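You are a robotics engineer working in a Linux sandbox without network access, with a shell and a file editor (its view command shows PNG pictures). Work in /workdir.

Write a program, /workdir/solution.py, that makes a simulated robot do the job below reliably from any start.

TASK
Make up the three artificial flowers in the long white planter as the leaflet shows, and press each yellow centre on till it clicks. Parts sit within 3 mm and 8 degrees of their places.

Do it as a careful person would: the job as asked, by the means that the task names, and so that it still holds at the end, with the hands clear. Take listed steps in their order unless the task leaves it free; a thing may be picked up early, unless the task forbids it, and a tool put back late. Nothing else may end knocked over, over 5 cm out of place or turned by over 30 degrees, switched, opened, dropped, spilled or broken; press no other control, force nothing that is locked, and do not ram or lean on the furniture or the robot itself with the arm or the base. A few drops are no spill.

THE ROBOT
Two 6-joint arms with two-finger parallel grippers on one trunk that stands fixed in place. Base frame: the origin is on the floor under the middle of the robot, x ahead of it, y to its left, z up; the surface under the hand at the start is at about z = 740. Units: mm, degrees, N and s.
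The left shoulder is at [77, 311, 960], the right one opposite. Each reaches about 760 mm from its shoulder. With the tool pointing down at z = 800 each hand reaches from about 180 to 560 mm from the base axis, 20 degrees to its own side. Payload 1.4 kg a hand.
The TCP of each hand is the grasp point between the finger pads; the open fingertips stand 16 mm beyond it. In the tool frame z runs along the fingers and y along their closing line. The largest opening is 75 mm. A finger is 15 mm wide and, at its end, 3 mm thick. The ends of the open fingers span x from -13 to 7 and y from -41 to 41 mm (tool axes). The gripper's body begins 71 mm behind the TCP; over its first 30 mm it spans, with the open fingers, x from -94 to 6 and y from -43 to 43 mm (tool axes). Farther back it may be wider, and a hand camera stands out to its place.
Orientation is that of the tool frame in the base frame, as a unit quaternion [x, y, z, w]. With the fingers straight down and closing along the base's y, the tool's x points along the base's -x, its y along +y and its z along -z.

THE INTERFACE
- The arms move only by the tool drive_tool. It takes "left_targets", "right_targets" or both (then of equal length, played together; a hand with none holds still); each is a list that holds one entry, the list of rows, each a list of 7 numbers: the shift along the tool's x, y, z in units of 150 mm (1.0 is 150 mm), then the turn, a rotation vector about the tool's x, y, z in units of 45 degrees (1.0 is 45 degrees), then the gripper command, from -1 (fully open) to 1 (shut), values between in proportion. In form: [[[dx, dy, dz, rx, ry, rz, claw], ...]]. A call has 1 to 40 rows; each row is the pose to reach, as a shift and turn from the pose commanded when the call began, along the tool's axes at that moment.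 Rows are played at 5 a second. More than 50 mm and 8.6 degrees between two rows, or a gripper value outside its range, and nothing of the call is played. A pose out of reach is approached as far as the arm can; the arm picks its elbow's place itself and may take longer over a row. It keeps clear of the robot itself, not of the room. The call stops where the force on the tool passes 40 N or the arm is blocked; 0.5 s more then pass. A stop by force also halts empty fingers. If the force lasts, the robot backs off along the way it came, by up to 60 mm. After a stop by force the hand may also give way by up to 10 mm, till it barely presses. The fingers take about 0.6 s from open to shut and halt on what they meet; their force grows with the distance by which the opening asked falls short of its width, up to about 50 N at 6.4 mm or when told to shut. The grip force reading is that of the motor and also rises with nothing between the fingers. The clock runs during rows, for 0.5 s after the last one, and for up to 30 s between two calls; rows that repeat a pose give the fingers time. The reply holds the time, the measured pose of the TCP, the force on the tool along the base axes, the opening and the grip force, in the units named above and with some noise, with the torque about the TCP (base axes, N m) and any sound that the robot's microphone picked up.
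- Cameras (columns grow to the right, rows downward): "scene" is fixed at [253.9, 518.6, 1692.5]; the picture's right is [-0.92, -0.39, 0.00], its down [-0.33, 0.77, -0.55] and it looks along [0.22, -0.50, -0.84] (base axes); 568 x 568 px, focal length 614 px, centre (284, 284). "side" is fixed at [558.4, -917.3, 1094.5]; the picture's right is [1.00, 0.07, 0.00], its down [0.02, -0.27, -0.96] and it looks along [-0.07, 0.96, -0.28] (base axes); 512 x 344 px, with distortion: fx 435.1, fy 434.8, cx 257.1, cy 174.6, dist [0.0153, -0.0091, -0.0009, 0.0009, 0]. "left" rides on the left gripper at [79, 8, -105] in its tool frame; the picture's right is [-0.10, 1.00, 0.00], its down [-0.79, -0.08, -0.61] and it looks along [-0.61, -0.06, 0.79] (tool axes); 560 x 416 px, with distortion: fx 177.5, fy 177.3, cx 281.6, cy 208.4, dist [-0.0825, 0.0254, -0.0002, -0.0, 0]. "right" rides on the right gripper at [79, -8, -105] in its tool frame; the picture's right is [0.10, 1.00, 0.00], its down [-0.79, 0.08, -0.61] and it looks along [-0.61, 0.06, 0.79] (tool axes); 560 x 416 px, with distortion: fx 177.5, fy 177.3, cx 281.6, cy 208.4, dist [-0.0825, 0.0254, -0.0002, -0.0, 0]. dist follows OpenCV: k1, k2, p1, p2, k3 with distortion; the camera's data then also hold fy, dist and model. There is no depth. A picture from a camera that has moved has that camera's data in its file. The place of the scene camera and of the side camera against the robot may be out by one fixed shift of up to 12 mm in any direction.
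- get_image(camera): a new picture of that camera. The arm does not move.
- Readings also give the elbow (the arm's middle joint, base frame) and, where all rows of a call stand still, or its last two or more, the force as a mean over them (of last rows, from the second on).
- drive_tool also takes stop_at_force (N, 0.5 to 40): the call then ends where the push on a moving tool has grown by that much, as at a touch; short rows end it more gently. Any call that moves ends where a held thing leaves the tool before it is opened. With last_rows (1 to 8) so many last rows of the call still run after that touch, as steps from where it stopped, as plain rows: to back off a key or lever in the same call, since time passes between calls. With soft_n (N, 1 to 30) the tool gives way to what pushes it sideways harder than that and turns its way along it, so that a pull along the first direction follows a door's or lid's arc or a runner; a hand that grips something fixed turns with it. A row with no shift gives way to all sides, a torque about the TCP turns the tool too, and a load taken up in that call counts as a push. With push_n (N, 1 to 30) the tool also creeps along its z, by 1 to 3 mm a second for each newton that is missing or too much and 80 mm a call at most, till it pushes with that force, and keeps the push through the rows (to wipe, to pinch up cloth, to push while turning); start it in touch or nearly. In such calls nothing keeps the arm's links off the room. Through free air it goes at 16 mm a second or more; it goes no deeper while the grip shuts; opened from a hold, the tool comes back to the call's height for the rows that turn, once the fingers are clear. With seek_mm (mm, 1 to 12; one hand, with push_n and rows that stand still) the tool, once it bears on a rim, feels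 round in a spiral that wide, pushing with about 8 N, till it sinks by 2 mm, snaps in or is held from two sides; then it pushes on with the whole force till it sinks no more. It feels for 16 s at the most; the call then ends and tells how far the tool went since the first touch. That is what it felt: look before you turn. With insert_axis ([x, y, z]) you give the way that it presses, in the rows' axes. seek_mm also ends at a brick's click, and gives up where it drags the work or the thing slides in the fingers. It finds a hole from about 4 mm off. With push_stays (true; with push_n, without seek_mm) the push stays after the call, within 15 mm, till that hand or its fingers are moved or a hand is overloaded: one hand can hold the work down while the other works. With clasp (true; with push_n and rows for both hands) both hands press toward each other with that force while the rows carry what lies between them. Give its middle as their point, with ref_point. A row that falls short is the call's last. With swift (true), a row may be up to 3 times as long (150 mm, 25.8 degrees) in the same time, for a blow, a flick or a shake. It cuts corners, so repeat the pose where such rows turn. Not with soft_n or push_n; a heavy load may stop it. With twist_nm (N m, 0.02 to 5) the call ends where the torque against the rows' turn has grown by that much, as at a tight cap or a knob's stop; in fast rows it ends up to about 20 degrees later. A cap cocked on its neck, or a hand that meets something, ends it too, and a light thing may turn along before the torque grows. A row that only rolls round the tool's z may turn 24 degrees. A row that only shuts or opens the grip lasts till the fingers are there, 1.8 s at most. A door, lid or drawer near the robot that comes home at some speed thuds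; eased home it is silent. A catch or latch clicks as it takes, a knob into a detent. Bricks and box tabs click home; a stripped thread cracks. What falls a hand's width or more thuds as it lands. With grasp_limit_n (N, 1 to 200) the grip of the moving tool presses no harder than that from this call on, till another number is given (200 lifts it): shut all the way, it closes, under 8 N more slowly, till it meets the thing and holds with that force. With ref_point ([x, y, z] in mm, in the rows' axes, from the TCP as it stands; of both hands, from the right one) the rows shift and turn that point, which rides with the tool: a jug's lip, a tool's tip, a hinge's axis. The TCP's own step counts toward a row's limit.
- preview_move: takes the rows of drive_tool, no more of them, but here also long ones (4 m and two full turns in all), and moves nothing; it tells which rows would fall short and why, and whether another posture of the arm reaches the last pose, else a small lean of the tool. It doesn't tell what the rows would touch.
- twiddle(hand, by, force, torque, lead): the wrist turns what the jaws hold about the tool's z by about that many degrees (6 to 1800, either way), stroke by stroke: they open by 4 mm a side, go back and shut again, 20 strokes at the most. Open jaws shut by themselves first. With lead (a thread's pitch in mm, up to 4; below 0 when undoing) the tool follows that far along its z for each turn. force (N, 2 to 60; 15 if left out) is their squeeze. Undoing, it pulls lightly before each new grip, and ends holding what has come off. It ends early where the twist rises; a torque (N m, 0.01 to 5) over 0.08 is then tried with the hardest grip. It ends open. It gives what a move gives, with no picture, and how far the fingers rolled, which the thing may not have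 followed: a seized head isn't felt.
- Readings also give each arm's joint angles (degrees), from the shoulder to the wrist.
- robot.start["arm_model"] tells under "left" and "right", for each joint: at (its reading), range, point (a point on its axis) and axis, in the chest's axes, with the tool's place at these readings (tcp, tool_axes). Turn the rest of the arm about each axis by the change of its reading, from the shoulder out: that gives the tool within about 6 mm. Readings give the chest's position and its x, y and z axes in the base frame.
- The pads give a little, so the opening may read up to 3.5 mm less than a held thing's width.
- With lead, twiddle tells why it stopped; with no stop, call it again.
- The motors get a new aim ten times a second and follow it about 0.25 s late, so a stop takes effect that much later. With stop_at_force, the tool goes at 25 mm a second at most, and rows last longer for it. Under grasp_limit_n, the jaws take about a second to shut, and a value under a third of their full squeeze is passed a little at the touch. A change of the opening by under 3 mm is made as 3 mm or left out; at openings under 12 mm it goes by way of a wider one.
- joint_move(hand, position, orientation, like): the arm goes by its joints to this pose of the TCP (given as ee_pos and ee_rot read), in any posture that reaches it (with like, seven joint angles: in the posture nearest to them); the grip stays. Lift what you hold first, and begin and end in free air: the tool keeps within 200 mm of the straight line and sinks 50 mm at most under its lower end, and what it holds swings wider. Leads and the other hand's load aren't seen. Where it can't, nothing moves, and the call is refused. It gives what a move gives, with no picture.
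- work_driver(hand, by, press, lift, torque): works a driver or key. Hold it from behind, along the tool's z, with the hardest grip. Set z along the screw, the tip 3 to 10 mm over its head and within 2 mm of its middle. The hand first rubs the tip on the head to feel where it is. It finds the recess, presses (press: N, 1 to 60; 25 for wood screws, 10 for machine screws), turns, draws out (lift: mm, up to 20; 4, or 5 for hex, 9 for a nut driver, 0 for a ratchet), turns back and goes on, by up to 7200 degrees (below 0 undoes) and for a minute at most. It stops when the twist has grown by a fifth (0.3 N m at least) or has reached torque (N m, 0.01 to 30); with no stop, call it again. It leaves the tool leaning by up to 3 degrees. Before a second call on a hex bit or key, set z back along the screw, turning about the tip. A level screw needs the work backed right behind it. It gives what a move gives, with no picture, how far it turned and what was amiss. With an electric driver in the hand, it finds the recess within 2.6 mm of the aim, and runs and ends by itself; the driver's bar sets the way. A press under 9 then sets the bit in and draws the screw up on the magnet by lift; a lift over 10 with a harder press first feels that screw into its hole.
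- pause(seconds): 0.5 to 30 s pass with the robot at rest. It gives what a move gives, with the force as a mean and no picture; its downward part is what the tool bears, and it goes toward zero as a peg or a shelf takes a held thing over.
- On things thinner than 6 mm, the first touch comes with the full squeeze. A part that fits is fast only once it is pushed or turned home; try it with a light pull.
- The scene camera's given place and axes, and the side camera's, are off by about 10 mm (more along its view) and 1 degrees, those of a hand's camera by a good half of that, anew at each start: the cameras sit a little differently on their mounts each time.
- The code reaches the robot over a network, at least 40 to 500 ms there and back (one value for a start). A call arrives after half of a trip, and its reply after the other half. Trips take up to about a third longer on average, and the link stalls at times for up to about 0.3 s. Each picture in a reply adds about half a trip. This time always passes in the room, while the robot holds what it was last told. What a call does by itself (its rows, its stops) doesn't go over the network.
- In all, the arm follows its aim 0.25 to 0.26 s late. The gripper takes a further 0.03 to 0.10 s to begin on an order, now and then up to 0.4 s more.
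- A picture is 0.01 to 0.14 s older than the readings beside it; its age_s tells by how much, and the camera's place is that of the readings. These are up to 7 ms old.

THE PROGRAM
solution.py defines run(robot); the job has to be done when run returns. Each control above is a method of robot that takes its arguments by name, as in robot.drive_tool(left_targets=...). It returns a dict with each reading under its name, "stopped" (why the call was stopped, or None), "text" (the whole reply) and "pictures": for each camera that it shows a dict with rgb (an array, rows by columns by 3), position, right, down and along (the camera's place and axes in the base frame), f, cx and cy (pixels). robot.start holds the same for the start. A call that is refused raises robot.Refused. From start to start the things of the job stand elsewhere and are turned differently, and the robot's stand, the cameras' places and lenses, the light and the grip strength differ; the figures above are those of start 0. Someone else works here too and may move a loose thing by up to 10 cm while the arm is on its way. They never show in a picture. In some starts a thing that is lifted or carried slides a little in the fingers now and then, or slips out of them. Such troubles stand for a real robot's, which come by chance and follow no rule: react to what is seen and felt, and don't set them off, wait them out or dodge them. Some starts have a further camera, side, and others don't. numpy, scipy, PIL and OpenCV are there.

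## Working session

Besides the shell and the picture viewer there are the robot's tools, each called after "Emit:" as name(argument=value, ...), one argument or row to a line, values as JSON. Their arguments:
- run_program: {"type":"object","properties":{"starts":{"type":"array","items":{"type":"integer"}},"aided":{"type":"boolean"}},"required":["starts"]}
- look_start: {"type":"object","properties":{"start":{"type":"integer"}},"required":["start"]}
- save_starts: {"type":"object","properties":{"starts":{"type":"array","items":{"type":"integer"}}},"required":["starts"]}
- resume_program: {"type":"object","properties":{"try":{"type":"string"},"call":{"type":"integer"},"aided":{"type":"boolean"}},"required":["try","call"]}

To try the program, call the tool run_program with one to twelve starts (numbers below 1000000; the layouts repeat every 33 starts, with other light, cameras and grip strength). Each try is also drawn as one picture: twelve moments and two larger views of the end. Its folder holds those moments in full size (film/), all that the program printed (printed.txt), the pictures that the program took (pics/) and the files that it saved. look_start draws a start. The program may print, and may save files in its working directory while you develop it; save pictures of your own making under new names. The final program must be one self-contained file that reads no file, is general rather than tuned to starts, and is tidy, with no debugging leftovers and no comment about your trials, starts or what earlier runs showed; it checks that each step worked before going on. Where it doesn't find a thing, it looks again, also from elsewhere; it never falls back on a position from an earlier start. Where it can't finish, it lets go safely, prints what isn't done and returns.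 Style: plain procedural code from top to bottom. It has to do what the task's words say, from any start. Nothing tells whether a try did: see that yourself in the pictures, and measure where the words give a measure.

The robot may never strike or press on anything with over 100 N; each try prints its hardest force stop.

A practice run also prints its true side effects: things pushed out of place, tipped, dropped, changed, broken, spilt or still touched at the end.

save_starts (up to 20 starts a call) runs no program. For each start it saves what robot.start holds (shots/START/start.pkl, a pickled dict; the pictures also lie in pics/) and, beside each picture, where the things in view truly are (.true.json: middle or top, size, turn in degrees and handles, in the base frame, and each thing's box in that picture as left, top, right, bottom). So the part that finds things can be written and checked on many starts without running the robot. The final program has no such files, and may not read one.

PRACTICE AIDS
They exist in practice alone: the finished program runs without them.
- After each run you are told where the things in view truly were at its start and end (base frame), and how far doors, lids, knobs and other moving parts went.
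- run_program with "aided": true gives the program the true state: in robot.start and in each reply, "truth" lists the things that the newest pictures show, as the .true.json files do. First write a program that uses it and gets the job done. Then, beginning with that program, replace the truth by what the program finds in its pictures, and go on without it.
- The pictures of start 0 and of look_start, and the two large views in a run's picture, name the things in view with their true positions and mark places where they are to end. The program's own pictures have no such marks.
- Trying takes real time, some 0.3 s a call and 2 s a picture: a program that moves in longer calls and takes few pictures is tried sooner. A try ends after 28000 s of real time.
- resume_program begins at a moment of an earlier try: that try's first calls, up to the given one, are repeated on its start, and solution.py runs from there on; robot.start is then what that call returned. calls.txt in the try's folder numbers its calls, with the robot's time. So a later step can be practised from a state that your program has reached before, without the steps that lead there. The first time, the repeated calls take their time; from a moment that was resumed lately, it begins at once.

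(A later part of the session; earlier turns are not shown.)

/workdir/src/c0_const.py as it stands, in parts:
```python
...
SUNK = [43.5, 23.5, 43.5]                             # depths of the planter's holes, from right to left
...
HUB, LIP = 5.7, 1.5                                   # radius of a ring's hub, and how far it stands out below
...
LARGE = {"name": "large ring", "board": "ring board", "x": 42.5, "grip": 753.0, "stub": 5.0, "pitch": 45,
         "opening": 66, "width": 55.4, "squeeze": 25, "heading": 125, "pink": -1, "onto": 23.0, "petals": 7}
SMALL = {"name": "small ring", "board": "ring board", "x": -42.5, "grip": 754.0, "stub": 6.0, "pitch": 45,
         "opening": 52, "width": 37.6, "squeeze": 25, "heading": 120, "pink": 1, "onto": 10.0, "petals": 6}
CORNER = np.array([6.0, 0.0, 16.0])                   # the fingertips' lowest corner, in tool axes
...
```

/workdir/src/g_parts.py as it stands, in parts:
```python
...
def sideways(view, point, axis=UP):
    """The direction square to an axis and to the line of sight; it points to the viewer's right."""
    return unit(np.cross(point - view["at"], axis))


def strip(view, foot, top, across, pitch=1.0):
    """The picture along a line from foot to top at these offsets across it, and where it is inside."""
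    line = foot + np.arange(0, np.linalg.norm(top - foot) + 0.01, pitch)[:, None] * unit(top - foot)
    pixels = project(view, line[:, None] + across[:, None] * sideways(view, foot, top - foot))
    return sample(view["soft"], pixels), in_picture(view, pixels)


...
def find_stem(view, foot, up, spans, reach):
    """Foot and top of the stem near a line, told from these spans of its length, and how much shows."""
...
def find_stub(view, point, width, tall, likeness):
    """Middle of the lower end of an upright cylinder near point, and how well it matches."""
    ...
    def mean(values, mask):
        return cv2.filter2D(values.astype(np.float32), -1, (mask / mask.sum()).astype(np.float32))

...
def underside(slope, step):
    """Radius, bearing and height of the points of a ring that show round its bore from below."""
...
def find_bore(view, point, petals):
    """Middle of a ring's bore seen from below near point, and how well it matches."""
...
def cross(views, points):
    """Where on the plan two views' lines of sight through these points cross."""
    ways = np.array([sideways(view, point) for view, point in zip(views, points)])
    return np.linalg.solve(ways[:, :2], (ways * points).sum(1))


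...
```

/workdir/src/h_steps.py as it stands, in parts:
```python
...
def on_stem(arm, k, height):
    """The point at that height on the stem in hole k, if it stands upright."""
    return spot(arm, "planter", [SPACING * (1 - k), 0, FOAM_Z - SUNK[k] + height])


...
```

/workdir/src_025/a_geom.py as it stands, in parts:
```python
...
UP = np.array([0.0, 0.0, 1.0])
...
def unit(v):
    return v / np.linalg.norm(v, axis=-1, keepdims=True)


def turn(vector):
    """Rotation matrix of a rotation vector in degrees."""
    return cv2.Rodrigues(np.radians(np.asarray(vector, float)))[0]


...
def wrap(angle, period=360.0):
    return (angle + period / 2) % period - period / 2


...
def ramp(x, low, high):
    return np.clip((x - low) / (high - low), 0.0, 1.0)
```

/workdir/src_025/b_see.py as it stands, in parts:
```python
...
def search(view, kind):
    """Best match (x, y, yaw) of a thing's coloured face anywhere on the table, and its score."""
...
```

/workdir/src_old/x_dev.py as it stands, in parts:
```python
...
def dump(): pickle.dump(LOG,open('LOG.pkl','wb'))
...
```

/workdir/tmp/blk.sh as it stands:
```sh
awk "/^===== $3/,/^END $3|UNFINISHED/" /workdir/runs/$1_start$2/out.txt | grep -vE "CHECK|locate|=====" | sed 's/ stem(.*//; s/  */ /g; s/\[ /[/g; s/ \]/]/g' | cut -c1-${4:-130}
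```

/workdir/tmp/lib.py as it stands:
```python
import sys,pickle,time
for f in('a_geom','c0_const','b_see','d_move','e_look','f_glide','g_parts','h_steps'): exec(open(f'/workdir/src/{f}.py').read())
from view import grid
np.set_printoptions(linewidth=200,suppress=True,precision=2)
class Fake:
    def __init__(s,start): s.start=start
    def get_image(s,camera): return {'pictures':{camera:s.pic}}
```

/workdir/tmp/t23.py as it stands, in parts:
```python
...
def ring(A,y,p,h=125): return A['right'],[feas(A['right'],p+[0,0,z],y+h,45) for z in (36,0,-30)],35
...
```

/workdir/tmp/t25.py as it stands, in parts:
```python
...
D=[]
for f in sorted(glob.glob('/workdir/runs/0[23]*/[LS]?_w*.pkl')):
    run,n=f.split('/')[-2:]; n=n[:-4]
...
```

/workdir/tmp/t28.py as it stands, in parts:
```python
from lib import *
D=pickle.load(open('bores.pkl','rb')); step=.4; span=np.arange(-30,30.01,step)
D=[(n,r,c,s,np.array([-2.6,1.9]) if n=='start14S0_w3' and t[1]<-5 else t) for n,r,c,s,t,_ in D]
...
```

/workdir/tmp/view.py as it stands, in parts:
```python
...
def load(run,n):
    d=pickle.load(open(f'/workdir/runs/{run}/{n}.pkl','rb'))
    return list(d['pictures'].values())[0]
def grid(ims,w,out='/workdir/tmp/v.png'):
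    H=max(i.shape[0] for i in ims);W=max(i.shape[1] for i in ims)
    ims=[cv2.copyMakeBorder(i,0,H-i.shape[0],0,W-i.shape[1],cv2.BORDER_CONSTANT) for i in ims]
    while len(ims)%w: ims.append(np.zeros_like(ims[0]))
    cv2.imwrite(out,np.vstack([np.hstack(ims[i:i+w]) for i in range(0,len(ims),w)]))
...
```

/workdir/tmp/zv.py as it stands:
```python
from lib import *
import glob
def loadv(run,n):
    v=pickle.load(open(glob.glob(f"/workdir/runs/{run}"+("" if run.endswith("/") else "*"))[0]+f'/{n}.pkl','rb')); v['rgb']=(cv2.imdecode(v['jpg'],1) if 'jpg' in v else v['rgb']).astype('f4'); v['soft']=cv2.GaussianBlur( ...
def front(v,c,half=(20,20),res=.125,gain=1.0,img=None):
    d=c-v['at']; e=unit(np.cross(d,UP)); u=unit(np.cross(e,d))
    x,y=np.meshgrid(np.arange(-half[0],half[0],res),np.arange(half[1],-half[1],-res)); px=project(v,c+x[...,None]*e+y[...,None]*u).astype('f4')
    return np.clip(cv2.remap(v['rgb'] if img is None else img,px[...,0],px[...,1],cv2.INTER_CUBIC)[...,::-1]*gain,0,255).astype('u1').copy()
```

View /workdir/tmp/v.png

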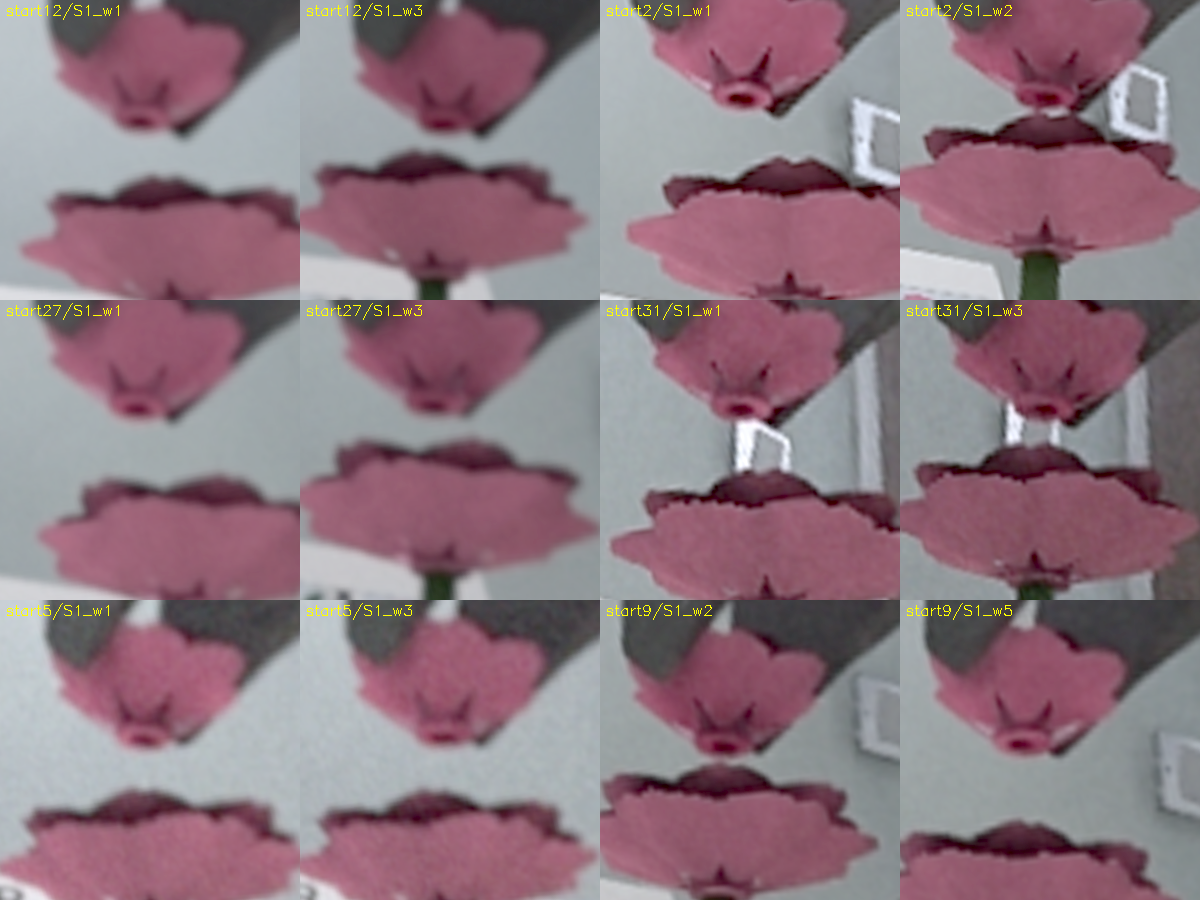

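```bash
cd /workdir/tmp && cat > t31.py <<'E'
from zv import *
import re,os
D=[]
for f in sorted(glob.glob('/workdir/runs/0[23]*/[LS]?_w*.pkl')):
    run,n=f.split('/')[-2:]; n=n[:-4]
    if not re.search(r'_w\d',n) or run<'025': continue
    w,a=loadv(run+'/',n),loadv(run+'/',n.replace('_w','_a')); ring=LARGE if n[0]=='L' else SMALL
    p=a['tcp']+a['tool']@CORNER-ring['stub']*UP+4*UP
    step,R=.4,30.; span=np.arange(-R,R+.01,step)
    col=strip(w,p-R*UP,p+R*UP,span,step)[0].astype('f4'); slope=(p[2]-w['at'][2])/np.linalg.norm((p-w['at'])[:2])
    b,m=find_bore(w,p,ring['petals']); d=b-p; t=np.array([d@sideways(w,p),d[2]])
    D.append((run[:3]+run[9:]+n,ring['petals'],col,slope,t,m,underside(slope,step)))
pickle.dump(D,open('bores.pkl','wb')); print(len(D))
E
python t31.py
cat > t32.py <<'E'
from lib import *
D=pickle.load(open('bores.pkl','rb')); step=.4; span=np.arange(-30,30.01,step)
def G(a,s): return cv2.GaussianBlur(a.astype('f4'),(0,0),s/step)
def hat(a,r):
    n=int(2*r/step)|1; return cv2.morphologyEx(a.astype('f4'),cv2.MORPH_BLACKHAT,cv2.getStructuringElement(cv2.MORPH_ELLIPSE,(n,n)))
def score(d,chan,filt):
    name,petals,col,slope,t,m,(radius,angle,height)=d; period=360/petals; S=[]
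    level=filt(chan(col))
    for petal in np.arange(6)*period/6:
        cleft = period / 2 - np.abs(wrap(angle - petal, period)) < 0.18 * period * ramp(radius, 10, HUB)
        shade = np.where(radius > 16, 0.35, np.where(height < 0.15, radius < 2.4, 0.3 + 0.7 * (cleft | (height < LIP))))
        S.append(cv2.matchTemplate(level,filt(G(1-shade,.9)),cv2.TM_CCOEFF_NORMED,mask=(radius<12).astype('f4')))
    S=np.nan_to_num(S,posinf=0).max(0); h=len(radius)//2; x,z=np.meshgrid(span[h:-h],span[h:-h]); k=S.argmax()
    dd=np.hypot(x-x.flat[k],z-z.flat[k]); return x.flat[k],z.flat[k],S.max(),S[dd>2.5].max()
CH={'mean':lambda c:np.sqrt(c.mean(2)).astype('f4'),'g':lambda c:np.sqrt(c[...,1]),'logg':lambda c:np.log(c[...,1]+5)}
FI={'band':lambda a:a-G(a,1.1),'hat2':lambda a:hat(a,2.),'hat3':lambda a:hat(a,3.),'hatband':lambda a:(lambda h:h-G(h,1.1))(hat(a,2.5))}
if __name__=='__main__':
  for cn,c in CH.items():
    for fn,f in FI.items():
        R=np.array([score(d,c,f) for d in D]); txt=''
        for g in ('L0','L1','L2','S0','S1','S2'):
            i=np.array([g in d[0] for d in D]); r=R[i]; t=np.array([d[4] for d in D])[i]
            txt+=' | %s %.2f %.2f mg %.2f off%d'%(g,np.median(r[:,2]),r[:,2].min(),(r[:,2]-r[:,3]).min(),(np.hypot(*(r[:,:2]-t).T)>1.5).sum())
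        print(cn,fn,txt)
E
python t32.py
```

```text
108
mean band  | L0 0.77 0.71 mg 0.33 off0 | L1 0.71 0.64 mg 0.28 off0 | L2 0.76 0.66 mg 0.31 off0 | S0 0.71 0.52 mg 0.11 off0 | S1 0.49 0.37 mg 0.00 off2 | S2 0.69 0.68 mg 0.28 off0
mean hat2  | L0 0.84 0.80 mg 0.25 off0 | L1 0.84 0.78 mg 0.23 off0 | L2 0.83 0.72 mg 0.20 off1 | S0 0.77 0.59 mg 0.07 off0 | S1 0.77 0.53 mg 0.00 off5 | S2 0.84 0.83 mg 0.27 off0
mean hat3  | L0 0.86 0.81 mg 0.20 off0 | L1 0.85 0.80 mg 0.17 off0 | L2 0.85 0.72 mg 0.15 off1 | S0 0.79 0.66 mg 0.06 off0 | S1 0.81 0.58 mg 0.00 off6 | S2 0.85 0.84 mg 0.25 off0
mean hatband  | L0 0.77 0.73 mg 0.30 off0 | L1 0.76 0.70 mg 0.25 off0 | L2 0.74 0.59 mg 0.19 off0 | S0 0.73 0.59 mg 0.12 off0 | S1 0.69 0.54 mg 0.09 off5 | S2 0.75 0.73 mg 0.25 off0
g band  | L0 0.77 0.71 mg 0.33 off0 | L1 0.69 0.61 mg 0.26 off0 | L2 0.76 0.66 mg 0.30 off0 | S0 0.70 0.52 mg 0.11 off0 | S1 0.46 0.36 mg 0.01 off10 | S2 0.70 0.68 mg 0.28 off0
g hat2  | L0 0.84 0.80 mg 0.24 off0 | L1 0.83 0.77 mg 0.21 off0 | L2 0.83 0.72 mg 0.19 off1 | S0 0.77 0.60 mg 0.07 off0 | S1 0.74 0.52 mg 0.01 off6 | S2 0.83 0.83 mg 0.27 off0
g hat3  | L0 0.86 0.82 mg 0.19 off0 | L1 0.85 0.78 mg 0.20 off0 | L2 0.85 0.72 mg 0.15 off1 | S0 0.80 0.66 mg 0.06 off0 | S1 0.76 0.58 mg 0.02 off6 | S2 0.85 0.84 mg 0.25 off0
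g hatband  | L0 0.77 0.73 mg 0.30 off0 | L1 0.76 0.69 mg 0.27 off0 | L2 0.74 0.58 mg 0.19 off0 | S0 0.73 0.60 mg 0.12 off0 | S1 0.66 0.51 mg 0.05 off5 | S2 0.74 0.73 mg 0.24 off0
logg band  | L0 0.77 0.72 mg 0.33 off0 | L1 0.70 0.63 mg 0.25 off0 | L2 0.75 0.66 mg 0.29 off0 | S0 0.70 0.55 mg 0.13 off0 | S1 0.51 0.38 mg 0.00 off5 | S2 0.69 0.69 mg 0.24 off0
logg hat2  | L0 0.83 0.79 mg 0.22 off0 | L1 0.82 0.76 mg 0.22 off0 | L2 0.83 0.72 mg 0.19 off1 | S0 0.76 0.60 mg 0.04 off0 | S1 0.75 0.49 mg 0.00 off6 | S2 0.83 0.82 mg 0.26 off0
logg hat3  | L0 0.86 0.81 mg 0.20 off0 | L1 0.84 0.78 mg 0.17 off0 | L2 0.84 0.71 mg 0.15 off1 | S0 0.79 0.65 mg 0.03 off0 | S1 0.78 0.56 mg 0.01 off6 | S2 0.84 0.83 mg 0.24 off0
logg hatband  | L0 0.76 0.73 mg 0.27 off0 | L1 0.75 0.69 mg 0.25 off0 | L2 0.73 0.58 mg 0.18 off0 | S0 0.73 0.60 mg 0.14 off0 | S1 0.68 0.51 mg 0.07 off5 | S2 0.73 0.71 mg 0.20 off0
```

```bash
cd /workdir/tmp && cat > t33.py <<'E'
from t32 import *
ims=[]
for d in [d for d in D if 'S1' in d[0]]+[d for d in D if 'S0' in d[0]][:5]:
    im=cv2.resize((255*(np.clip(d[2],0,255)/255)**.6).astype('u1')[::-1,:,::-1],None,fx=2,fy=2,interpolation=cv2.INTER_CUBIC)
    r=score(d,CH['mean'],FI['hatband']); 
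    f=lambda x,z:(int((x+30)/.2),int((30-z)/.2))
    cv2.circle(im,f(*r[:2]),14,(0,255,255),1); cv2.circle(im,f(*d[4]),18,(255,255,0),1)
    im=im[50:250,50:250].copy()
    cv2.putText(im,d[0][3:]+' %.2f %.2f'%r[2:],(2,12),0,.42,(0,255,255),1); ims.append(im)
grid(ims,6)
E
python t33.py
```

```text
(no output)
```

View /workdir/tmp/v.png

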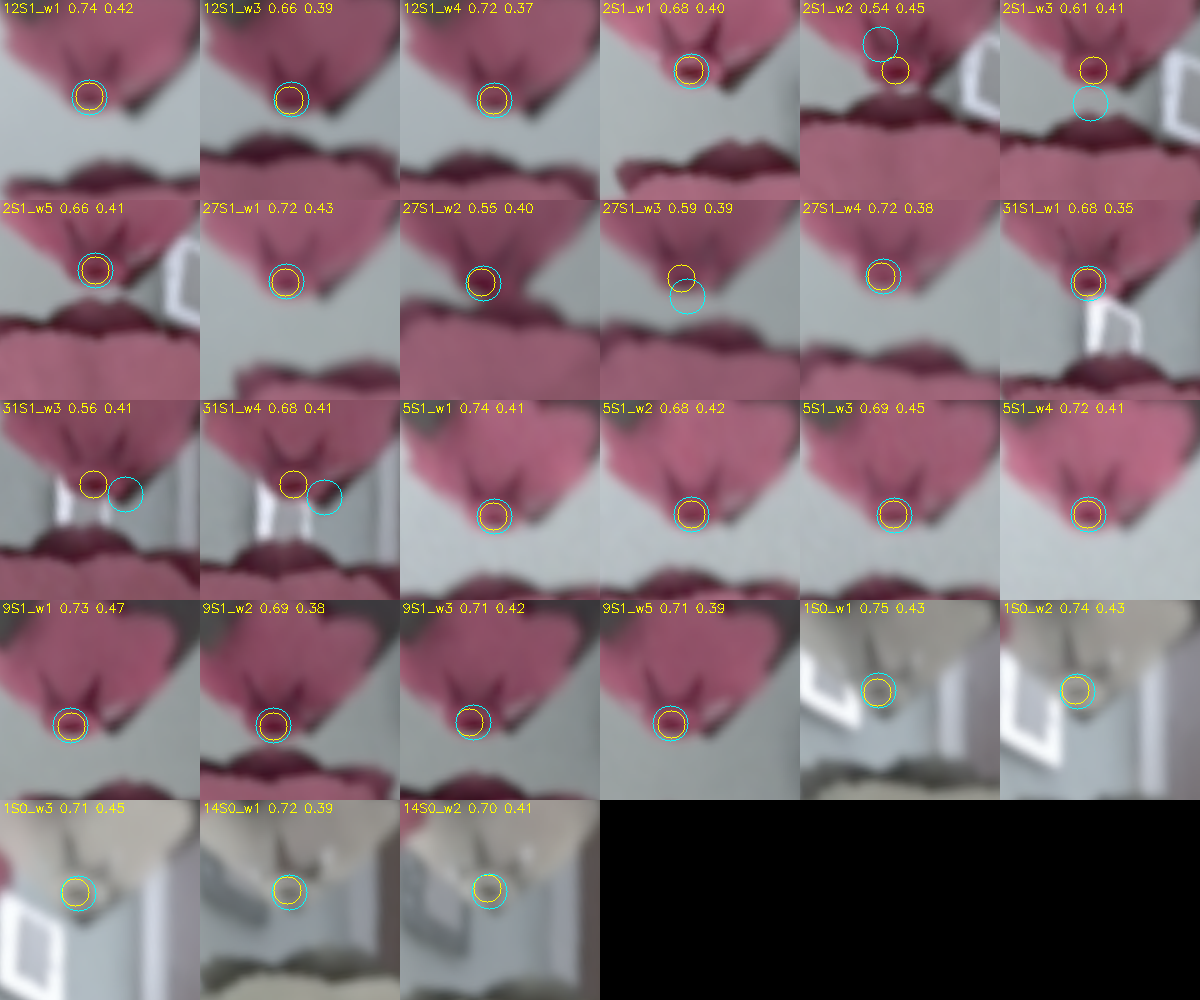

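```bash
cd /workdir/tmp && cat > t34.py <<'E'
from zv import *
import re,os
run=sys.argv[1]
for d in sorted(glob.glob(f'/workdir/runs/{run}_start*')):
    fs=[f for f in glob.glob(d+'/[LSY]?_*.pkl') if re.search(r'_(a\d+|p|x)\.pkl',f)]
    key=lambda f:(('LSY'.index(os.path.basename(f)[0])),os.path.basename(f)[1],{'p':0,'a':1,'x':2}[os.path.basename(f)[3]],int(re.sub(r'\D','',os.path.basename(f)[3:]) or 0))
    out=[];last=None
    for f in sorted(fs,key=key):
        T=pickle.load(open(f,'rb'))['truth']; P=[t for t in T if 'planter' in t['name']]
        if not P: continue
        c=np.array(P[0]['centre']); y=P[0]['yaw']
        for t in T:
            e=turn([0,0,-y])@(np.array(t['centre'])-c)
            if 'large' in t['name'] and np.hypot(*e[:2])<15 and t['centre'][2]<915:
                s='(%.0f %.0f y%.0f t%d)'%(e[0],e[1],wrap(t['yaw']-y,360/7),t['tilt'])
                if s!=last: out.append(os.path.basename(f)[:-4]+s)
                last=s
    print(d[14:],*out)
E
python t34.py 030; python t34.py 029; for s in 2 9; do bash blk.sh 030 $s L1; done
```

```text
030_start1
030_start12 L1_x(-1 0 y0 t0) L2_x(3 -4 y-3 t3)
030_start2 L1_x(0 -1 y8 t0) L2_x(5 -1 y8 t3)
030_start20
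030_start27 L1_x(-1 -1 y-1 t1) L2_x(4 0 y15 t2) S0_x(5 -1 y15 t3)
030_start31 L1_x(-1 -1 y2 t0) L2_x(5 -2 y1 t2)
030_start5 L1_x(-1 -1 y0 t0) L2_x(-1 -1 y1 t0)
030_start9 L1_x(-1 -1 y6 t0) L2_x(6 0 y5 t3) S1_x(6 -2 y5 t3) Y1_x(6 -1 y5 t4)
029_start1 L1_x(0 -1 y9 t0) L2_x(5 0 y7 t2)
029_start14 L1_x(1 -1 y5 t0) L2_x(7 -1 y7 t3)
029_start2
029_start31
029_start5 L1_x(-0 -1 y6 t0) L2_x(2 -5 y5 t3)
029_start9
 claw 0 53.9 (556 -393 756 y95 t0)
 lift 25.0 [-1. 0.4 25.8] w 53.9 (558 -395 782 y103 t1)
 1 miss [-6.8 -2.5] h 15.3 twist [-1.1 2.6 0.] stems 0.93 0.64 match 0.72 neck 13.8 0.81 side -1.6 -1.4 (540 -46 946 y165 t2)
 2 miss [0.3 0.8] h 10.4 twist [-0.4 0.9 -0.] stems 0.93 0.65 match 0.75 neck 13.8 1.00 (534 -49 941 y165 t1)
 3 miss [0.1 0.3] h 10.9 twist [-0.5 1. -0.] stems 0.94 0.64 match 0.74 neck 13.8 1.00 (534 -48 942 y165 t1)
 aligned 10.890707322293338
 dip 23.9 [-1.3 0.8 -24.4] (533 -49 918 y165 t3)
 THREAD L1 13.466014547743157 sights 3
 dip 9.5 [-0.6 -0.4 -9.5] (532 -49 908 y165 t4)
 claw 64.4 64.8 (532 -49 908 y165 t4)
 lift 25.0 [0.1 0.5 22.4] w 64.8 (532 -47 907 y165 t0)
END L1 t 445.7 st(0 0 0 t0) co(0 0 0 y1 t0) la(-1 0 0 y8 t0) P(533 -47 y-100)
 claw 0 54.4 (578 -389 756 y92 t0)
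 lift 25.0 [-0.5 -0.2 22.4] w 54.4 (580 -389 779 y98 t3)
 1 miss [-10.3 -3.8] h 11.2 twist [-1.2 2.4 -0.2] stems 0.91 0.60 match 0.79 neck 6.8 0.80 side -1.8 -1.4 (531 -53 944 y120 t1)
 2 miss [-0.9 0.1] h 5.4 twist [-0.3 0.6 -0.2] stems 0.90 0.58 match 0.73 neck 6.8 1.00 (521 -57 938 y120 t3)
 dip -7.2 [-0. 0.5 4.1] (521 -57 943 y120 t2)
 3 miss [-0.5 -0.1] h 10.1 twist [-0.6 1. -0.3] stems 0.90 0.58 match 0.79 neck 6.8 1.00 (521 -57 943 y120 t2)
 4 miss [1.2 0.8] h 9.1 twist [-0.4 0.7 -0.2] stems 0.91 0.58 match 0.79 neck 6.8 1.00 (520 -57 942 y120 t2)
 5 miss [0.5 0.4] h 9.7 twist [-0.5 0.8 -0.2] stems 0.92 0.58 match 0.81 neck 6.8 1.00 (520 -57 942 y120 t2)
 6 miss [-0.6 -0.2] h 10.2 twist [-0.6 1. -0.2] stems 0.91 0.58 match 0.79 neck 6.8 1.00 (521 -57 943 y120 t2)
 7 miss [-0.8 -0.3] h 10.5 twist [-0.6 1. -0.2] stems 0.91 0.57 match 0.79 neck 6.8 1.00 (521 -57 943 y120 t2)
 8 miss [1.4 1.] h 8.9 twist [-0.3 0.5 -0.2] stems 0.91 0.57 match 0.77 neck 6.8 1.00 (519 -58 941 y120 t3)
 9 miss [0.1 0.1] h 10.3 twist [-0.6 0.9 -0.2] stems 0.91 0.57 match 0.8 neck 6.8 1.00 (521 -57 943 y120 t2)
 aligned 10.30559159064967
 dip 23.3 [-1.5 -0.2 -26.2] (519 -57 917 y120 t5)
 THREAD L1 15.891091570017238 sights 9
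 dip 7.1 [-0.5 -0.4 -8.1] (519 -58 908 y120 t6)
 claw 64.4 64.4 (519 -58 908 y120 t6)
 lift 25.0 [-0.7 -0.5 20.8] w 64.4 (519 -56 907 y120 t0)
END L1 t 518.5 st(0 0 0 t0) co(0 0 0 y1 t0) la(-1 1 0 y6 t0) P(520 -57 y-92)
```

```bash
cd /workdir/tmp && for r in 029 030; do for d in ../runs/${r}_start*; do s=${d##*start}; for t in L0 L1 L2; do bash blk.sh $r $s $t | awk -v n="$r $s $t" '/^ claw 0/{c=$0} /^ lift 25/{if(c){print n, c, "|", $0; c=""}}' | sed 's/lift 25.0 \[[^]]*\]//; s/claw 0//'; done; done; done; cat lay.py t22.py; head -c 1500 oracle.txt
```

```text
029 1 L0   56.0 (589 -253 756 y87 t0) |   w 56.0 (588 -254 780 y86 t0)
029 1 L1   56.0 (580 -393 756 y87 t0) |   w 56.0 (578 -394 777 y87 t1)
029 1 L2   56.0 (583 -326 756 y86 t0) |   w 56.0 (582 -327 778 y85 t0)
029 14 L0   56.1 (532 -258 756 y111 t0) |   w 56.1 (533 -257 782 y112 t0)
029 14 L1   56.1 (583 -387 756 y111 t0) |   w 56.1 (584 -385 780 y113 t0)
029 14 L2   56.1 (556 -320 756 y111 t0) |   w 56.1 (557 -318 780 y113 t0)
029 2 L0   56.1 (542 -251 756 y96 t0) |   w 56.1 (546 -254 784 y96 t1)
029 5 L0   56.1 (585 -239 756 y90 t0) |   w 56.1 (586 -238 783 y90 t0)
029 5 L1   56.1 (585 -379 756 y90 t0) |   w 56.1 (585 -380 781 y90 t0)
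029 5 L2   56.1 (584 -309 756 y90 t0) |   w 56.1 (586 -310 780 y90 t0)
030 12 L0   56.2 (585 -239 756 y90 t0) |   w 56.2 (585 -240 780 y90 t0)
030 12 L1   56.2 (585 -380 756 y90 t0) |   w 56.2 (585 -381 779 y90 t0)
030 12 L2   56.2 (584 -310 756 y90 t0) |   w 56.2 (585 -312 779 y90 t0)
030 2 L0   56.1 (542 -251 756 y96 t0) |   w 56.1 (546 -253 783 y96 t1)
030 2 L1   53.9 (556 -393 756 y95 t0) |   w 53.9 (558 -395 782 y103 t1)
030 2 L2   56.1 (551 -324 756 y94 t0) |   w 56.1 (552 -324 779 y94 t0)
030 27 L0   56.1 (573 -249 756 y94 t0) |   w 56.1 (576 -251 782 y94 t1)
030 27 L1   56.1 (581 -390 756 y93 t0) |   w 56.1 (582 -392 781 y93 t0)
030 27 L2   56.1 (577 -321 756 y93 t0) |   w 56.1 (578 -321 780 y93 t0)
030 31 L0   56.2 (554 -255 756 y96 t0) |   w 56.2 (558 -258 783 y97 t0)
030 31 L1   56.2 (569 -398 756 y96 t0) |   w 56.2 (571 -396 780 y97 t0)
030 31 L2   56.2 (562 -327 756 y96 t0) |   w 56.2 (565 -328 782 y95 t0)
030 5 L0   56.1 (585 -239 756 y90 t0) |   w 56.1 (586 -238 783 y90 t0)
030 5 L1   56.1 (585 -378 756 y90 t0) |   w 56.1 (586 -380 779 y90 t0)
030 5 L2   56.1 (584 -309 756 y90 t0) |   w 56.1 (585 -308 779 y91 t0)
030 9 L0   56.0 (573 -247 756 y93 t0) |   w 56.0 (574 -249 781 y93 t0)
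030 9 L1   54.4 (578 -389 756 y92 t0) |   w 54.4 (580 -389 779 y98 t3)
030 9 L2   56.0 (577 -319 756 y92 t0) |   w 56.0 (577 -321 778 y91 t0)
from zv import *
import json
def layout(s):
    T={}
    for f in glob.glob(f'/workdir/shots/{s}/pics/*.true.json'):
        for t in json.load(open(f))['things']: T[(t['name'],tuple(t['centre']))]=t
    T=list(T.values()); g=lambda n:[t for t in T if n in t['name']]
    p=g('planter')[0]; c=g('collar'); r=g('large petal')
    cy=c[0]['yaw']; cm=np.mean([t['centre'] for t in c],0)+10*along(cy)
    ry=r[0]['yaw']-90; rm=np.mean([t['centre'] for t in r],0)-42.5*along(ry)
    return {'planter':np.r_[p['centre'][:2],p['yaw']],'stem board':np.r_[cm[:2],cy],'ring board':np.r_[rm[:2],ry]}
LAY=[layout(s) for s in range(33)]
ST=[pickle.load(open(f'/workdir/shots/{s}/start.pkl','rb')) for s in range(33)]
ARMS=[{h:make_arm(Fake({k:v for k,v in st.items()}),h) for h in('left','right')} for st in ST]
del ST
CORNER=np.array([6.,0,16])
def feas(arm,point,h,pitch):
    A=attitude(h,pitch); q,m=inverse(arm,point-A@CORNER,A,[radial(arm,point),40,90,10,90,0.]); return q,m
from lay import *
np.set_printoptions(precision=0)
def cam(arm,eye,h,pitch):
    A=attitude(h,pitch); tcp=eye-A@arm['eye']; return inverse(arm,tcp,A,[radial(arm,eye),20,90,30,90,0.])
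def rep(name,res):
    Q=np.array([r[0] for r in res]); M=np.array([r[1] for r in res]); print(f'{name:26s} miss>0.5: {(M>.5).sum():2d} max {M.max():5.1f}  lo',Q.min(0),'hi',Q.max(0))
for k in range(3):
    top=FOAM_Z-SUNK[k]+STEM+3
    P=[(A,l['planter'][2],placed(l['planter'],[70*(1-k),0,top]),l) for A,l in zip(ARMS,LAY)]
    for hh in (115,125):
        rep(f'R ring{k} hover +{hh}',[feas(A['right'],p+[0,0,35],y+hh,45) for A,y,p,l in P])
    rep(f'R ring{k} look',[feas(A['right'],p+[0,0,60]-60*along(y+125),y+125,45) for A,y,p,l in P])
    res=[];res2=[];vd=[]
    for A,y,p,l in P:
        d=y+(62 if k==1 else 40); e=p-170*along(d); d=max(d,radial(A['left'],e+[0,65,0])-78+30); vd.append(d-y)
        e=p-170*along(d)-[0,0,70]; res.append(cam(A['left'],e,d-30,90)); res2.append(cam(A['left'],e+[0,0,130]-20*along(d),d-10,45))
    rep(f'L watch{k} {min(vd):.0f}..{max(vd):.0f}',res); rep(f'L watch{k} look',res2)
    rep(f'R watch{k}',[cam(A['right'],np.r_[(p-190*along(y+142))[:2],958],y+115,60) for A,y,p,l in P])
    rep(f'R watch{k} look',[cam(A['right'],np.r_[(p-230*along(y+142))[:2],990],y+125,40) for A,y,p,l in P])
    for pitch,off in ((55,0),(55,-10),(55,-20),(60,0),(60,-10)) if k!=1 else ((55,0),(55,10),(60,0),(60,10)):
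        rep(f'L collar{k} {pitch} {off}',[feas(A['left'],p+[0,0,30],y+(35 if k==1 else 90)+off,pitch) for A,y,p,l in P])
    rep(f'L collar{k} low',[feas(A['left'],p-[0,0,75],y+(35 if k==1 else 90),55) for A,y,p,l in P])
    rep(f'L centre{k}',[feas(A['left'],p+[0,0,35],radial(A['left'],p),55) for A,y,p,l in P])
    for off in (0,-20): rep(f'L pickcollar{k} {off}',[feas(A['left'],placed(l['stem board'],[-10,70*(k-1),768]),l['stem board'][2]+off,55) for A,y,p,l in P])
    for off in (-30,30): rep(f'R pickring{k} {off}',[feas(A['right'],placed(l['ring board'],[42.5,70*(k-1),753]),off,45) for A,y,p,l in P])
import re
def run(robot):
    sys.stdout = open("out.txt", "w", buffering=1)
    A = {h: make_arm(robot, h) for h in ("left", "right")}
    def rows(arm, poses):
        origin, frame = forward(arm, arm["command"])[:2]
        return [[[*map(float, (at - origin) @ frame / 150), *map(float, turn_of(frame.T @ ax) / 45), 0.9] for at, ax in poses]]
    def margin(wh, wp, hp, show=False):
        hh = "left" if wh == "right" else "right"; s = A[wh]["side"]
        d = unit((hp[0] - 60 * hp[1][:, 2] - wp[0] + 60 * wp[1][:, 2]) * [1, 1, 0])
        far = (np.array([430, s * 290, 975.]), attitude(0, 45))
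        W = [far, far, (wp[0] - 90 * d, wp[1]), (wp[0] + 110 * d, wp[1])]
        H = [(np.array([430, -s * 290, 975.]), attitude(0, 45)), hp, hp, hp]
        t = robot.preview_move(**{wh + "_targets": rows(A[wh], W), hh + "_targets": rows(A[hh], H)})["text"]
        if show: print(t)
        m = re.findall(r"(\w+) hand would fall short: (rows? [^(]*)\(row (\d+): ([^;]*); short by ([\d.]+)", t)
        if not m: return ">110" if "every row" in t else t[:200]
        return "|".join(("%.0f" % (110 - float(x[4])) if x[0] == wh and x[2] == "4" and "other arm" in x[3] else f"{x[0][0]}{x[2]}:{x[3][-12:]}:{x[4]}") for x in m)
    def top(y, k, x=535, yy=-55): return placed([x, yy, y], [70 * (1 - k), 0, FOAM_Z - SUNK[k] + STEM + 3])
    def above(y, p, dist=190, way=142, head=115, z=960, pitch=58): return eye_at(A["right"], np.r_[(p - dist * along(y + way))[:2], z], y + head, pitch)
    def
```

```bash
cd /workdir/tmp && bash blk.sh 030 20 C1 150; bash blk.sh 030 1 s0; bash blk.sh 030 9 C1; bash blk.sh 030 9 Y0; bash blk.sh 030 9 Y1
```

```text
 claw 0 12.6 (562 266 772 y3 t0)
 lift 25.0 [0.5 -1.1 26.4] w 12.6 (563 265 798 y3 t0)
 1 miss [-3.1 7.4] h 31.5 twist [2.4 1.7 0.1] stems 0.72 0.92 match [1.04 3.93] neck 4.1 0.85 side 0.8 -4.4 (550 -38 951 y-62 t3)
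 2 miss [2.2 2.4] h 13.7 twist [1. 0.7 -0.2] stems 0.80 0.93 match [0.97 3.78] neck 4.1 1.00 (545 -33 934 y-62 t1)
 dip -11.3 [0.1 -0.9 11.8] (545 -33 946 y-62 t2)
 3 miss [-1. -0.7] h 25.0 twist [0.9 2.1 -1.1] stems 0.87 0.94 match [1.17 3.74] neck 4.1 1.00 (548 -30 945 y-61 t2)
 4 miss [-0.1 0.2] h 25.4 twist [1.1 2. -0.8] stems 0.85 0.93 match [1.05 3.83] neck 4.1 1.00 (547 -31 945 y-62 t2)
 aligned 25.41132329313291
 dip 27.4 [-0.9 1.1 -27.1] (546 -31 919 y-62 t1)
 THREAD C1 1.67811745747656 sights 4
 5 miss [-1.5 -3.9] h 9.3 twist [-0.1 -0.4 -0.9] stems 0.91 0.95 match [1.23 4.53] neck 4.1 1.00 (546 -31 919 y-62 t1)
 6 miss [-2.3 -4.1] h 11.6 twist [1.1 -0.2 0.3] stems 0.90 0.94 match [1.09 3.47] neck 4.1 1.00 (545 -35 922 y-63 t1)
 7 miss [-3.7 -5.8] h 11.7 twist [2.2 -0.4 1.6] stems 0.89 0.93 match [0.81 3.21] neck 4.1 1.00 (542 -39 924 y-64 t2)
 8 miss [-2.4 -2.7] h 3.8 twist [-0.1 0.6 -0.1] stems 0.91 0.93 match [1.49 4.86] neck 4.1 1.00 (540 -40 917 y-62 t0)
 dip -5.2 [0.3 0. 3.3] (540 -41 920 y-62 t0)
 9 miss [-2.4 -3.4] h 7.1 twist [0.3 0.8 0.1] stems 0.89 0.92 match [1.44 5.] neck 4.1 1.00 (539 -41 920 y-63 t0)
 10 miss [-2.4 -3.4] h 7.4 twist [0.5 0.8 0.4] stems 0.90 0.92 match [1.27 4.5] neck 4.1 1.00 (539 -42 921 y-63 t0)
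 11 miss [-2.4 -3.5] h 8.6 twist [1. 1. 0.7] stems 0.89 0.93 match [1.1 3.87] neck 4.1 1.00 (540 -43 922 y-63 t1)
 12 miss [-2.2 -3.4] h 9.1 twist [1.2 1. 0.9] stems 0.89 0.93 match [0.73 3.57] neck 4.1 1.00 (540 -43 923 y-63 t1)
 13 miss [-3.2 -4.5] h 9.6 twist [1.3 1.1 1.] stems 0.88 0.94 match [1.11 3.73] neck 4.1 1.00 (540 -44 923 y-63 t1)
 14 miss [-3.3 -4.6] h 10.5 twist [1.7 1.2 1.3] stems 0.89 0.94 match [1.48 3.42] neck 4.1 1.00 (540 -44 925 y-64 t2)
 15 miss [-3.5 -4.8] h 10.4 twist [2.1 1. 1.6] stems 0.88 0.93 match [1.84 2.76] neck 4.1 1.00 (540 -44 925 y-64 t2)
 16 miss [-3.6 -5.1] h 10.6 twist [2.5 0.9 1.9] stems 0.91 0.93 match [1.11 2.17] neck 4.1 1.00 (540 -44 926 y-64 t2)
 17 miss [-1.3 -1.6] h 10.7 twist [-0. 1.5 -0.5] stems 0.90 0.94 match [0.6 1.93] neck 4.1 1.00 (541 -45 925 y-62 t1)
 18 miss [2. 2.3] h 13.4 twist [-0. 1.5 -0.6] stems 0.90 0.94 match [0.87 3.56] neck 4.1 1.00 (541 -45 925 y-62 t1)
 19 miss [1.7 2.1] h 12.9 twist [-0.8 1.7 -1.5] stems 0.91 0.95 match [1.07 3.84] neck 4.1 1.00 (543 -42 924 y-61 t2)
 20 miss [0.2 1.6] h 12.7 twist [-1.5 2. -2.4] stems 0.92 0.94 match [1.32 3.64] neck 4.1 1.00 (546 -39 923 y-60 t2)
 aligned None
 THREAD C1 None sights 20
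UNFINISHED C1 a leaf collar doesn't go down its stem
 claw 0 5.6 (632 266 819 y99 t0) -> (632 264 820 y99 t1)
 lift 25.0 [-0.2 -0.7 25.5] w 5.6 (632 265 845 y99 t1)
 1 miss [-4.7 1.7] h 11.3 twist [0.7 1.2 -0.] (552 -138 884 y62 t0)
 2 miss [0.1 -1.8] h 7.6 twist [-0.2 -0.1 0.] (547 -135 880 y62 t2)
 3 miss [-1. 2.] h 9.7 twist [0.6 0.4 -0.] (548 -138 883 y61 t1)
 4 miss [0.4 -0.5] h 8.0 twist [-0. -0.1 0.] (547 -136 881 y61 t2)
 5 miss [-1.5 0.9] h 9.6 twist [0.4 0.5 -0.] (549 -138 882 y61 t1)
 6 miss [1.3 -0.4] h 7.6 twist [-0.1 -0.4 0.] (547 -136 880 y61 t2)
 7 miss [-0.2 -0.5] h 8.2 twist [0.1 0. -0.] (548 -136 881 y62 t2)
 8 miss [-1.3 0.6] h 9.2 twist [0.6 0.5 -0.] (549 -137 882 y62 t1)
 9 miss [0.4 -0.3] h 8.0 twist [0.1 -0.1 0.] (547 -136 881 y61 t2)
 10 miss [-0.9 0.8] h 8.8 twist [0.4 0.3 -0.] (548 -137 882 y61 t1)
 11 miss [-0.9 0.9] h 8.8 twist [0.5 0.4 -0.] (548 -137 882 y61 t1)
 12 miss [1.6 -1.3] h 7.0 twist [-0.1 -0.4 0.] (546 -136 880 y61 t2)
 13 miss [-0.2 0.4] h 8.7 twist [0.3 0.3 -0.] (548 -137 882 y61 t1)
 14 miss [-0.2 0.5] h 8.8 twist [0.3 0.2 -0.] (548 -137 882 y61 t1)
 15 miss [0.7 -0.3] h 8.4 twist [0.2 -0.1 0.] (547 -137 881 y62 t2)
 16 miss [-0.5 0.1] h 9.1 twist [0.4 0.3 -0.] (548 -137 882 y62 t1)
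 aligned None
 THREAD s0 None sights 16
UNFINISHED s0 a stem doesn't go into its hole
 claw 0 12.4 (541 292 772 y-11 t0)
 lift 25.0 [1.3 0.7 28.1] w 12.4 (543 293 800 y-11 t1)
 1 miss [-5.3 7.2] h 26.6 twist [2. 1.7 -0.2] stems 0.80 0.92 match [0.93 2.55] neck 4.7 0.95 side -0.6 -4.8 (525 -65 946 y-57 t2)
 2 miss [1.2 0.7] h 21.1 twist [1.1 1.4 -0.1] stems 0.86 0.93 match [0.92 3.3] neck 4.7 1.00 (519 -60 941 y-57 t1)
 3 miss [0.4 0.3] h 21.0 twist [0.9 1.5 -0.5] stems 0.85 0.92 match [1.01 3.27] neck 4.7 1.00 (520 -58 940 y-56 t1)
 aligned 20.996192450610124
 dip 23.0 [-0.6 0.8 -21.] (519 -58 919 y-56 t2)
 THREAD C1 0.0073919135801361335 sights 3
 4 miss [1.3 -1.] h 11.8 twist [-0.3 -0.3 -0.5] stems 0.93 0.96 match [1. 4.19] neck 4.7 1.00 (519 -58 919 y-56 t2)
 5 miss [0.5 0.4] h 13.8 twist [-0.1 0.1 -0.5] stems 0.92 0.96 match [0.97 3.97] neck 4.7 1.00 (520 -59 921 y-56 t1)
 6 miss [0.3 0.9] h 14.0 twist [-0.2 0.3 -0.8] stems 0.91 0.96 match [0.9 3.77] neck 4.7 1.00 (521 -58 921 y-56 t1)
 7 miss [1.3 -0.6] h 12.5 twist [-0.8 0. -1.3] stems 0.91 0.97 match [1.07 4.07] neck 4.7 1.00 (521 -55 919 y-55 t2)
 8 miss [0.7 0.3] h 14.3 twist [-0.6 0.5 -1.2] stems 0.92 0.96 match [1.17 3.9] neck 4.7 1.00 (523 -56 920 y-55 t1)
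 9 miss [1.2 0.8] h 14.9 twist [-0.8 0.6 -1.6] stems 0.93 0.96 match [1.38 3.92] neck 4.7 1.00 (523 -55 921 y-55 t1)
 10 miss [-1.4 -2.8] h 14.7 twist [-1. 1. -2.] stems 0.93 0.96 match [1.28 3.82] neck 4.7 1.00 (525 -54 921 y-55 t1)
 11 miss [-1.6 -1.5] h 15.3 twist [-0.3 0.9 -1.3] stems 0.93 0.96 match [1.1 3.45] neck 4.7 1.00 (524 -57 922 y-55 t1)
 12 miss [1.4 1.2] h 16.3 twist [0.1 0.7 -0.8] stems 0.91 0.96 match [0.9 3.52] neck 4.7 1.00 (522 -59 923 y-56 t1)
 13 miss [-1.7 -1.1] h 15.9 twist [-0.4 1. -1.5] stems 0.92 0.96 match [1.11 3.35] neck 4.7 1.00 (525 -57 923 y-55 t1)
 14 miss [-0.2 0.7] h 15.8 twist [-0.3 0.7 -1.3] stems 0.92 0.96 match [1.06 3.46] neck 4.7 1.00 (523 -57 922 y-55 t1)
 15 miss [1.1 -0.1] h 14.5 twist [-0.8 0.3 -1.5] stems 0.93 0.96 match [1.3 4.06] neck 4.7 1.00 (522 -55 920 y-55 t1)
 16 miss [-1.5 -2.1] h 15.7 twist [-0.7 0.9 -1.8] stems 0.92 0.96 match [1.19 3.5] neck 4.7 1.00 (525 -56 922 y-55 t1)
 17 miss [-0.4 -0.2] h 16.5 twist [-0.2 0.9 -1.3] stems 0.92 0.96 match [1.11 3.23] neck 4.7 1.00 (524 -58 923 y-55 t1)
 aligned 16.486856757279725
 dip 28.5 [-2.3 0.9 -27.9] (522 -56 895 y-56 t3)
 THREAD C1 11.449354978345923 sights 17
 lift -38.6 [0.3 -0.1 -36.4] w 12.4 (521 -56 859 y-55 t3)
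 claw 21.5 21.6 (521 -56 859 y-55 t3)
 lift 25.0 [0.4 -0.8 26.3] w 21.6 (519 -57 859 y-55 t0)
END C1 t 305.2 st(-1 0 0 t0) co(-1 0 0 y2 t0) P(520 -57 y-92)
 claw 0 10.8 (461 235 770 y79 t0)
 lift 25.0 [4.1 -0.7 29.7] w 10.8 (465 235 800 y79 t1)
 1 miss [-5.2 4.7] h 15.4 twist [2.2 2.7 -0.] stems 0.93 0.95 match [2.05 1.58] neck 1.9 1.01 side -0.8 -2.9 (524 -132 928 y49 t3)
 2 miss [-1.9 1.6] h 15.5 twist [0.9 1.4 -0.1] stems 0.93 0.95 match [2.35 1.57] neck 1.9 1.00 (521 -129 929 y49 t1)
 3 miss [2.4 -2.8] h 10.2 twist [-0.2 0.2 -0.1] stems 0.93 0.94 match [2.25 1.66] neck 1.9 1.00 (517 -125 924 y49 t0)
 4 miss [-2.2 2.3] h 17.1 twist [1.1 1.5 0.1] stems 0.91 0.95 match [2.3 1.47] neck 1.9 1.00 (521 -130 930 y49 t2)
 5 miss [1.7 -2.5] h 11.1 twist [-0.1 0.3 -0.] stems 0.95 0.94 match [2.23 1.64] neck 1.9 1.00 (517 -125 924 y49 t0)
 6 miss [-2.1 1.6] h 16.7 twist [1. 1.5 -0.] stems 0.92 0.94 match [2.3 1.44] neck 1.9 1.00 (521 -129 930 y49 t1)
 7 miss [1.1 -1.7] h 11.6 twist [0. 0.4 0.] stems 0.91 0.95 match [2.21 1.86] neck 1.9 1.00 (518 -126 925 y49 t0)
 8 miss [-1.1 2.] h 16.3 twist [1. 1.3 0.3] stems 0.90 0.94 match [2.28 1.57] neck 1.9 1.00 (520 -129 930 y49 t1)
 9 miss [0.6 -1.3] h 12.7 twist [0.2 0.6 -0.1] stems 0.90 0.94 match [2.31 1.76] neck 1.9 1.00 (518 -126 926 y49 t0)
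 10 miss [-1.2 1.9] h 15.7 twist [0.9 1.3 0.1] stems 0.92 0.94 match [2.24 1.54] neck 1.9 1.00 (520 -129 929 y49 t1)
 11 miss [0.3 0.2] h 14.1 twist [0.5 0.7 0.1] stems 0.93 0.94 match [2.24 1.73] neck 1.9 1.00 (518 -128 927 y49 t0)
 aligned 14.055594732257191
 dip 24.1 [-1.2 0.1 -19.9] (517 -127 907 y49 t1)
 THREAD Y0 5.811090163518429 sights 11
 !! 588 drive_tool None snap
 PRESS True (517 -126 906 y49 t2)
 claw 19.9 20.0 (517 -126 906 y49 t2)
 lift 25.0 [-0.1 -0.1 20.2] w 20.0 (517 -127 906 y49 t0)
END Y0 t 824.7 st(0 0 0 t0) co(0 0 0 y1 t0) la(-1 1 0 y0 t0) sm(-1 0 0 y-1 t0) ce(-1 0 0 t0) P(520 -57 y-92)
 claw 0 10.8 (474 304 770 y79 t0)
 lift 25.0 [4.5 0. 31.3] w 10.8 (479 303 802 y81 t5)
 1 miss [-5.5 -2.2] h 14.3 twist [1.5 2.4 -0.2] stems 0.75 0.97 match [2.31 1.72] neck 1.6 1.02 side 4.1 -1.3 (525 -63 945 y56 t4)
 2 miss [-0. 1.6] h 11.7 twist [1.7 1.2 1.3] stems 0.84 0.98 match [2.38 2.02] neck 1.6 1.00 (520 -66 943 y54 t3)
 3 miss [-0.5 0.6] h 11.4 twist [1.6 1.2 1.1] stems 0.85 0.97 match [2.46 2.07] neck 1.6 1.00 (520 -65 942 y54 t3)
 4 miss [0.1 0.2] h 10.6 twist [1.5 1.1 1.2] stems 0.86 0.97 match [2.39 2.18] neck 1.6 1.00 (520 -65 942 y54 t3)
 aligned 10.646786348012597
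 dip 20.6 [0.2 -0.3 -14.8] (520 -65 927 y54 t4)
 THREAD Y1 4.159832756331866 sights 4
 !! 630 drive_tool None snap
 PRESS True (519 -65 926 y54 t3)
 claw 19.9 20.0 (519 -65 926 y54 t3)
 lift 25.0 [1.1 0.1 24.3] w 20.0 (519 -64 926 y54 t3)
END Y1 t 885.3 st(-1 -3 1 t3) co(-1 -4 0 y1 t3) la(-1 -6 0 y5 t4) sm(-1 -7 0 y-2 t4) ce(-1 -7 0 t3) P(520 -57 y-92)
```

```bash
cd /workdir/tmp && cat > t35.py <<'E'
from zv import *
ims=[]
for run,n,k in (('030_start20/','C1_a4',1),('030_start20/','C1_a20',1),('030_start9/','C1_a17',1),('030_start2/','C1_a10',1),('030_start9/','C0_a10',0),('030_start9/','C2_a11',2)):
    a=loadv(run,n); arm={'state':a['state']}
    p=a['tcp']+a['tool']@CORNER-9*UP
    st,sc=find_stem(a,on_stem(arm,k,3),UP,[(int(SUNK[k])+6,70),(85,121)],14); b,m=find_stub(a,p,13,3.5,leafy)
    c=p-25*UP; res=.2; half=(20,55)
    im=front(a,c,half,res); im=(255*(im/255.)**.5).astype('u1')
    d=c-a['at']; e=unit(np.cross(d,UP)); u=unit(np.cross(e,d))
    def f(P):
        w=P-a['at']; w=w*(d@d)/(w@d)-d; return int((w@e+half[0])/res),int((half[1]-w@u)/res)
    for h in range(30,150,10): cv2.circle(im,f(st[0]+(st[1]-st[0])*h/151),1,(0,0,255),-1)
    cv2.circle(im,f(b),3,(0,255,255),1); cv2.circle(im,f(p),5,(255,255,0),1)
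    cv2.putText(im,run[9:]+n+' %.2f %.2f'%(sc,m),(2,12),0,.4,(0,255,255),1); ims.append(im)
grid(ims,6)
E
python t35.py
```

```text
(no output)
```

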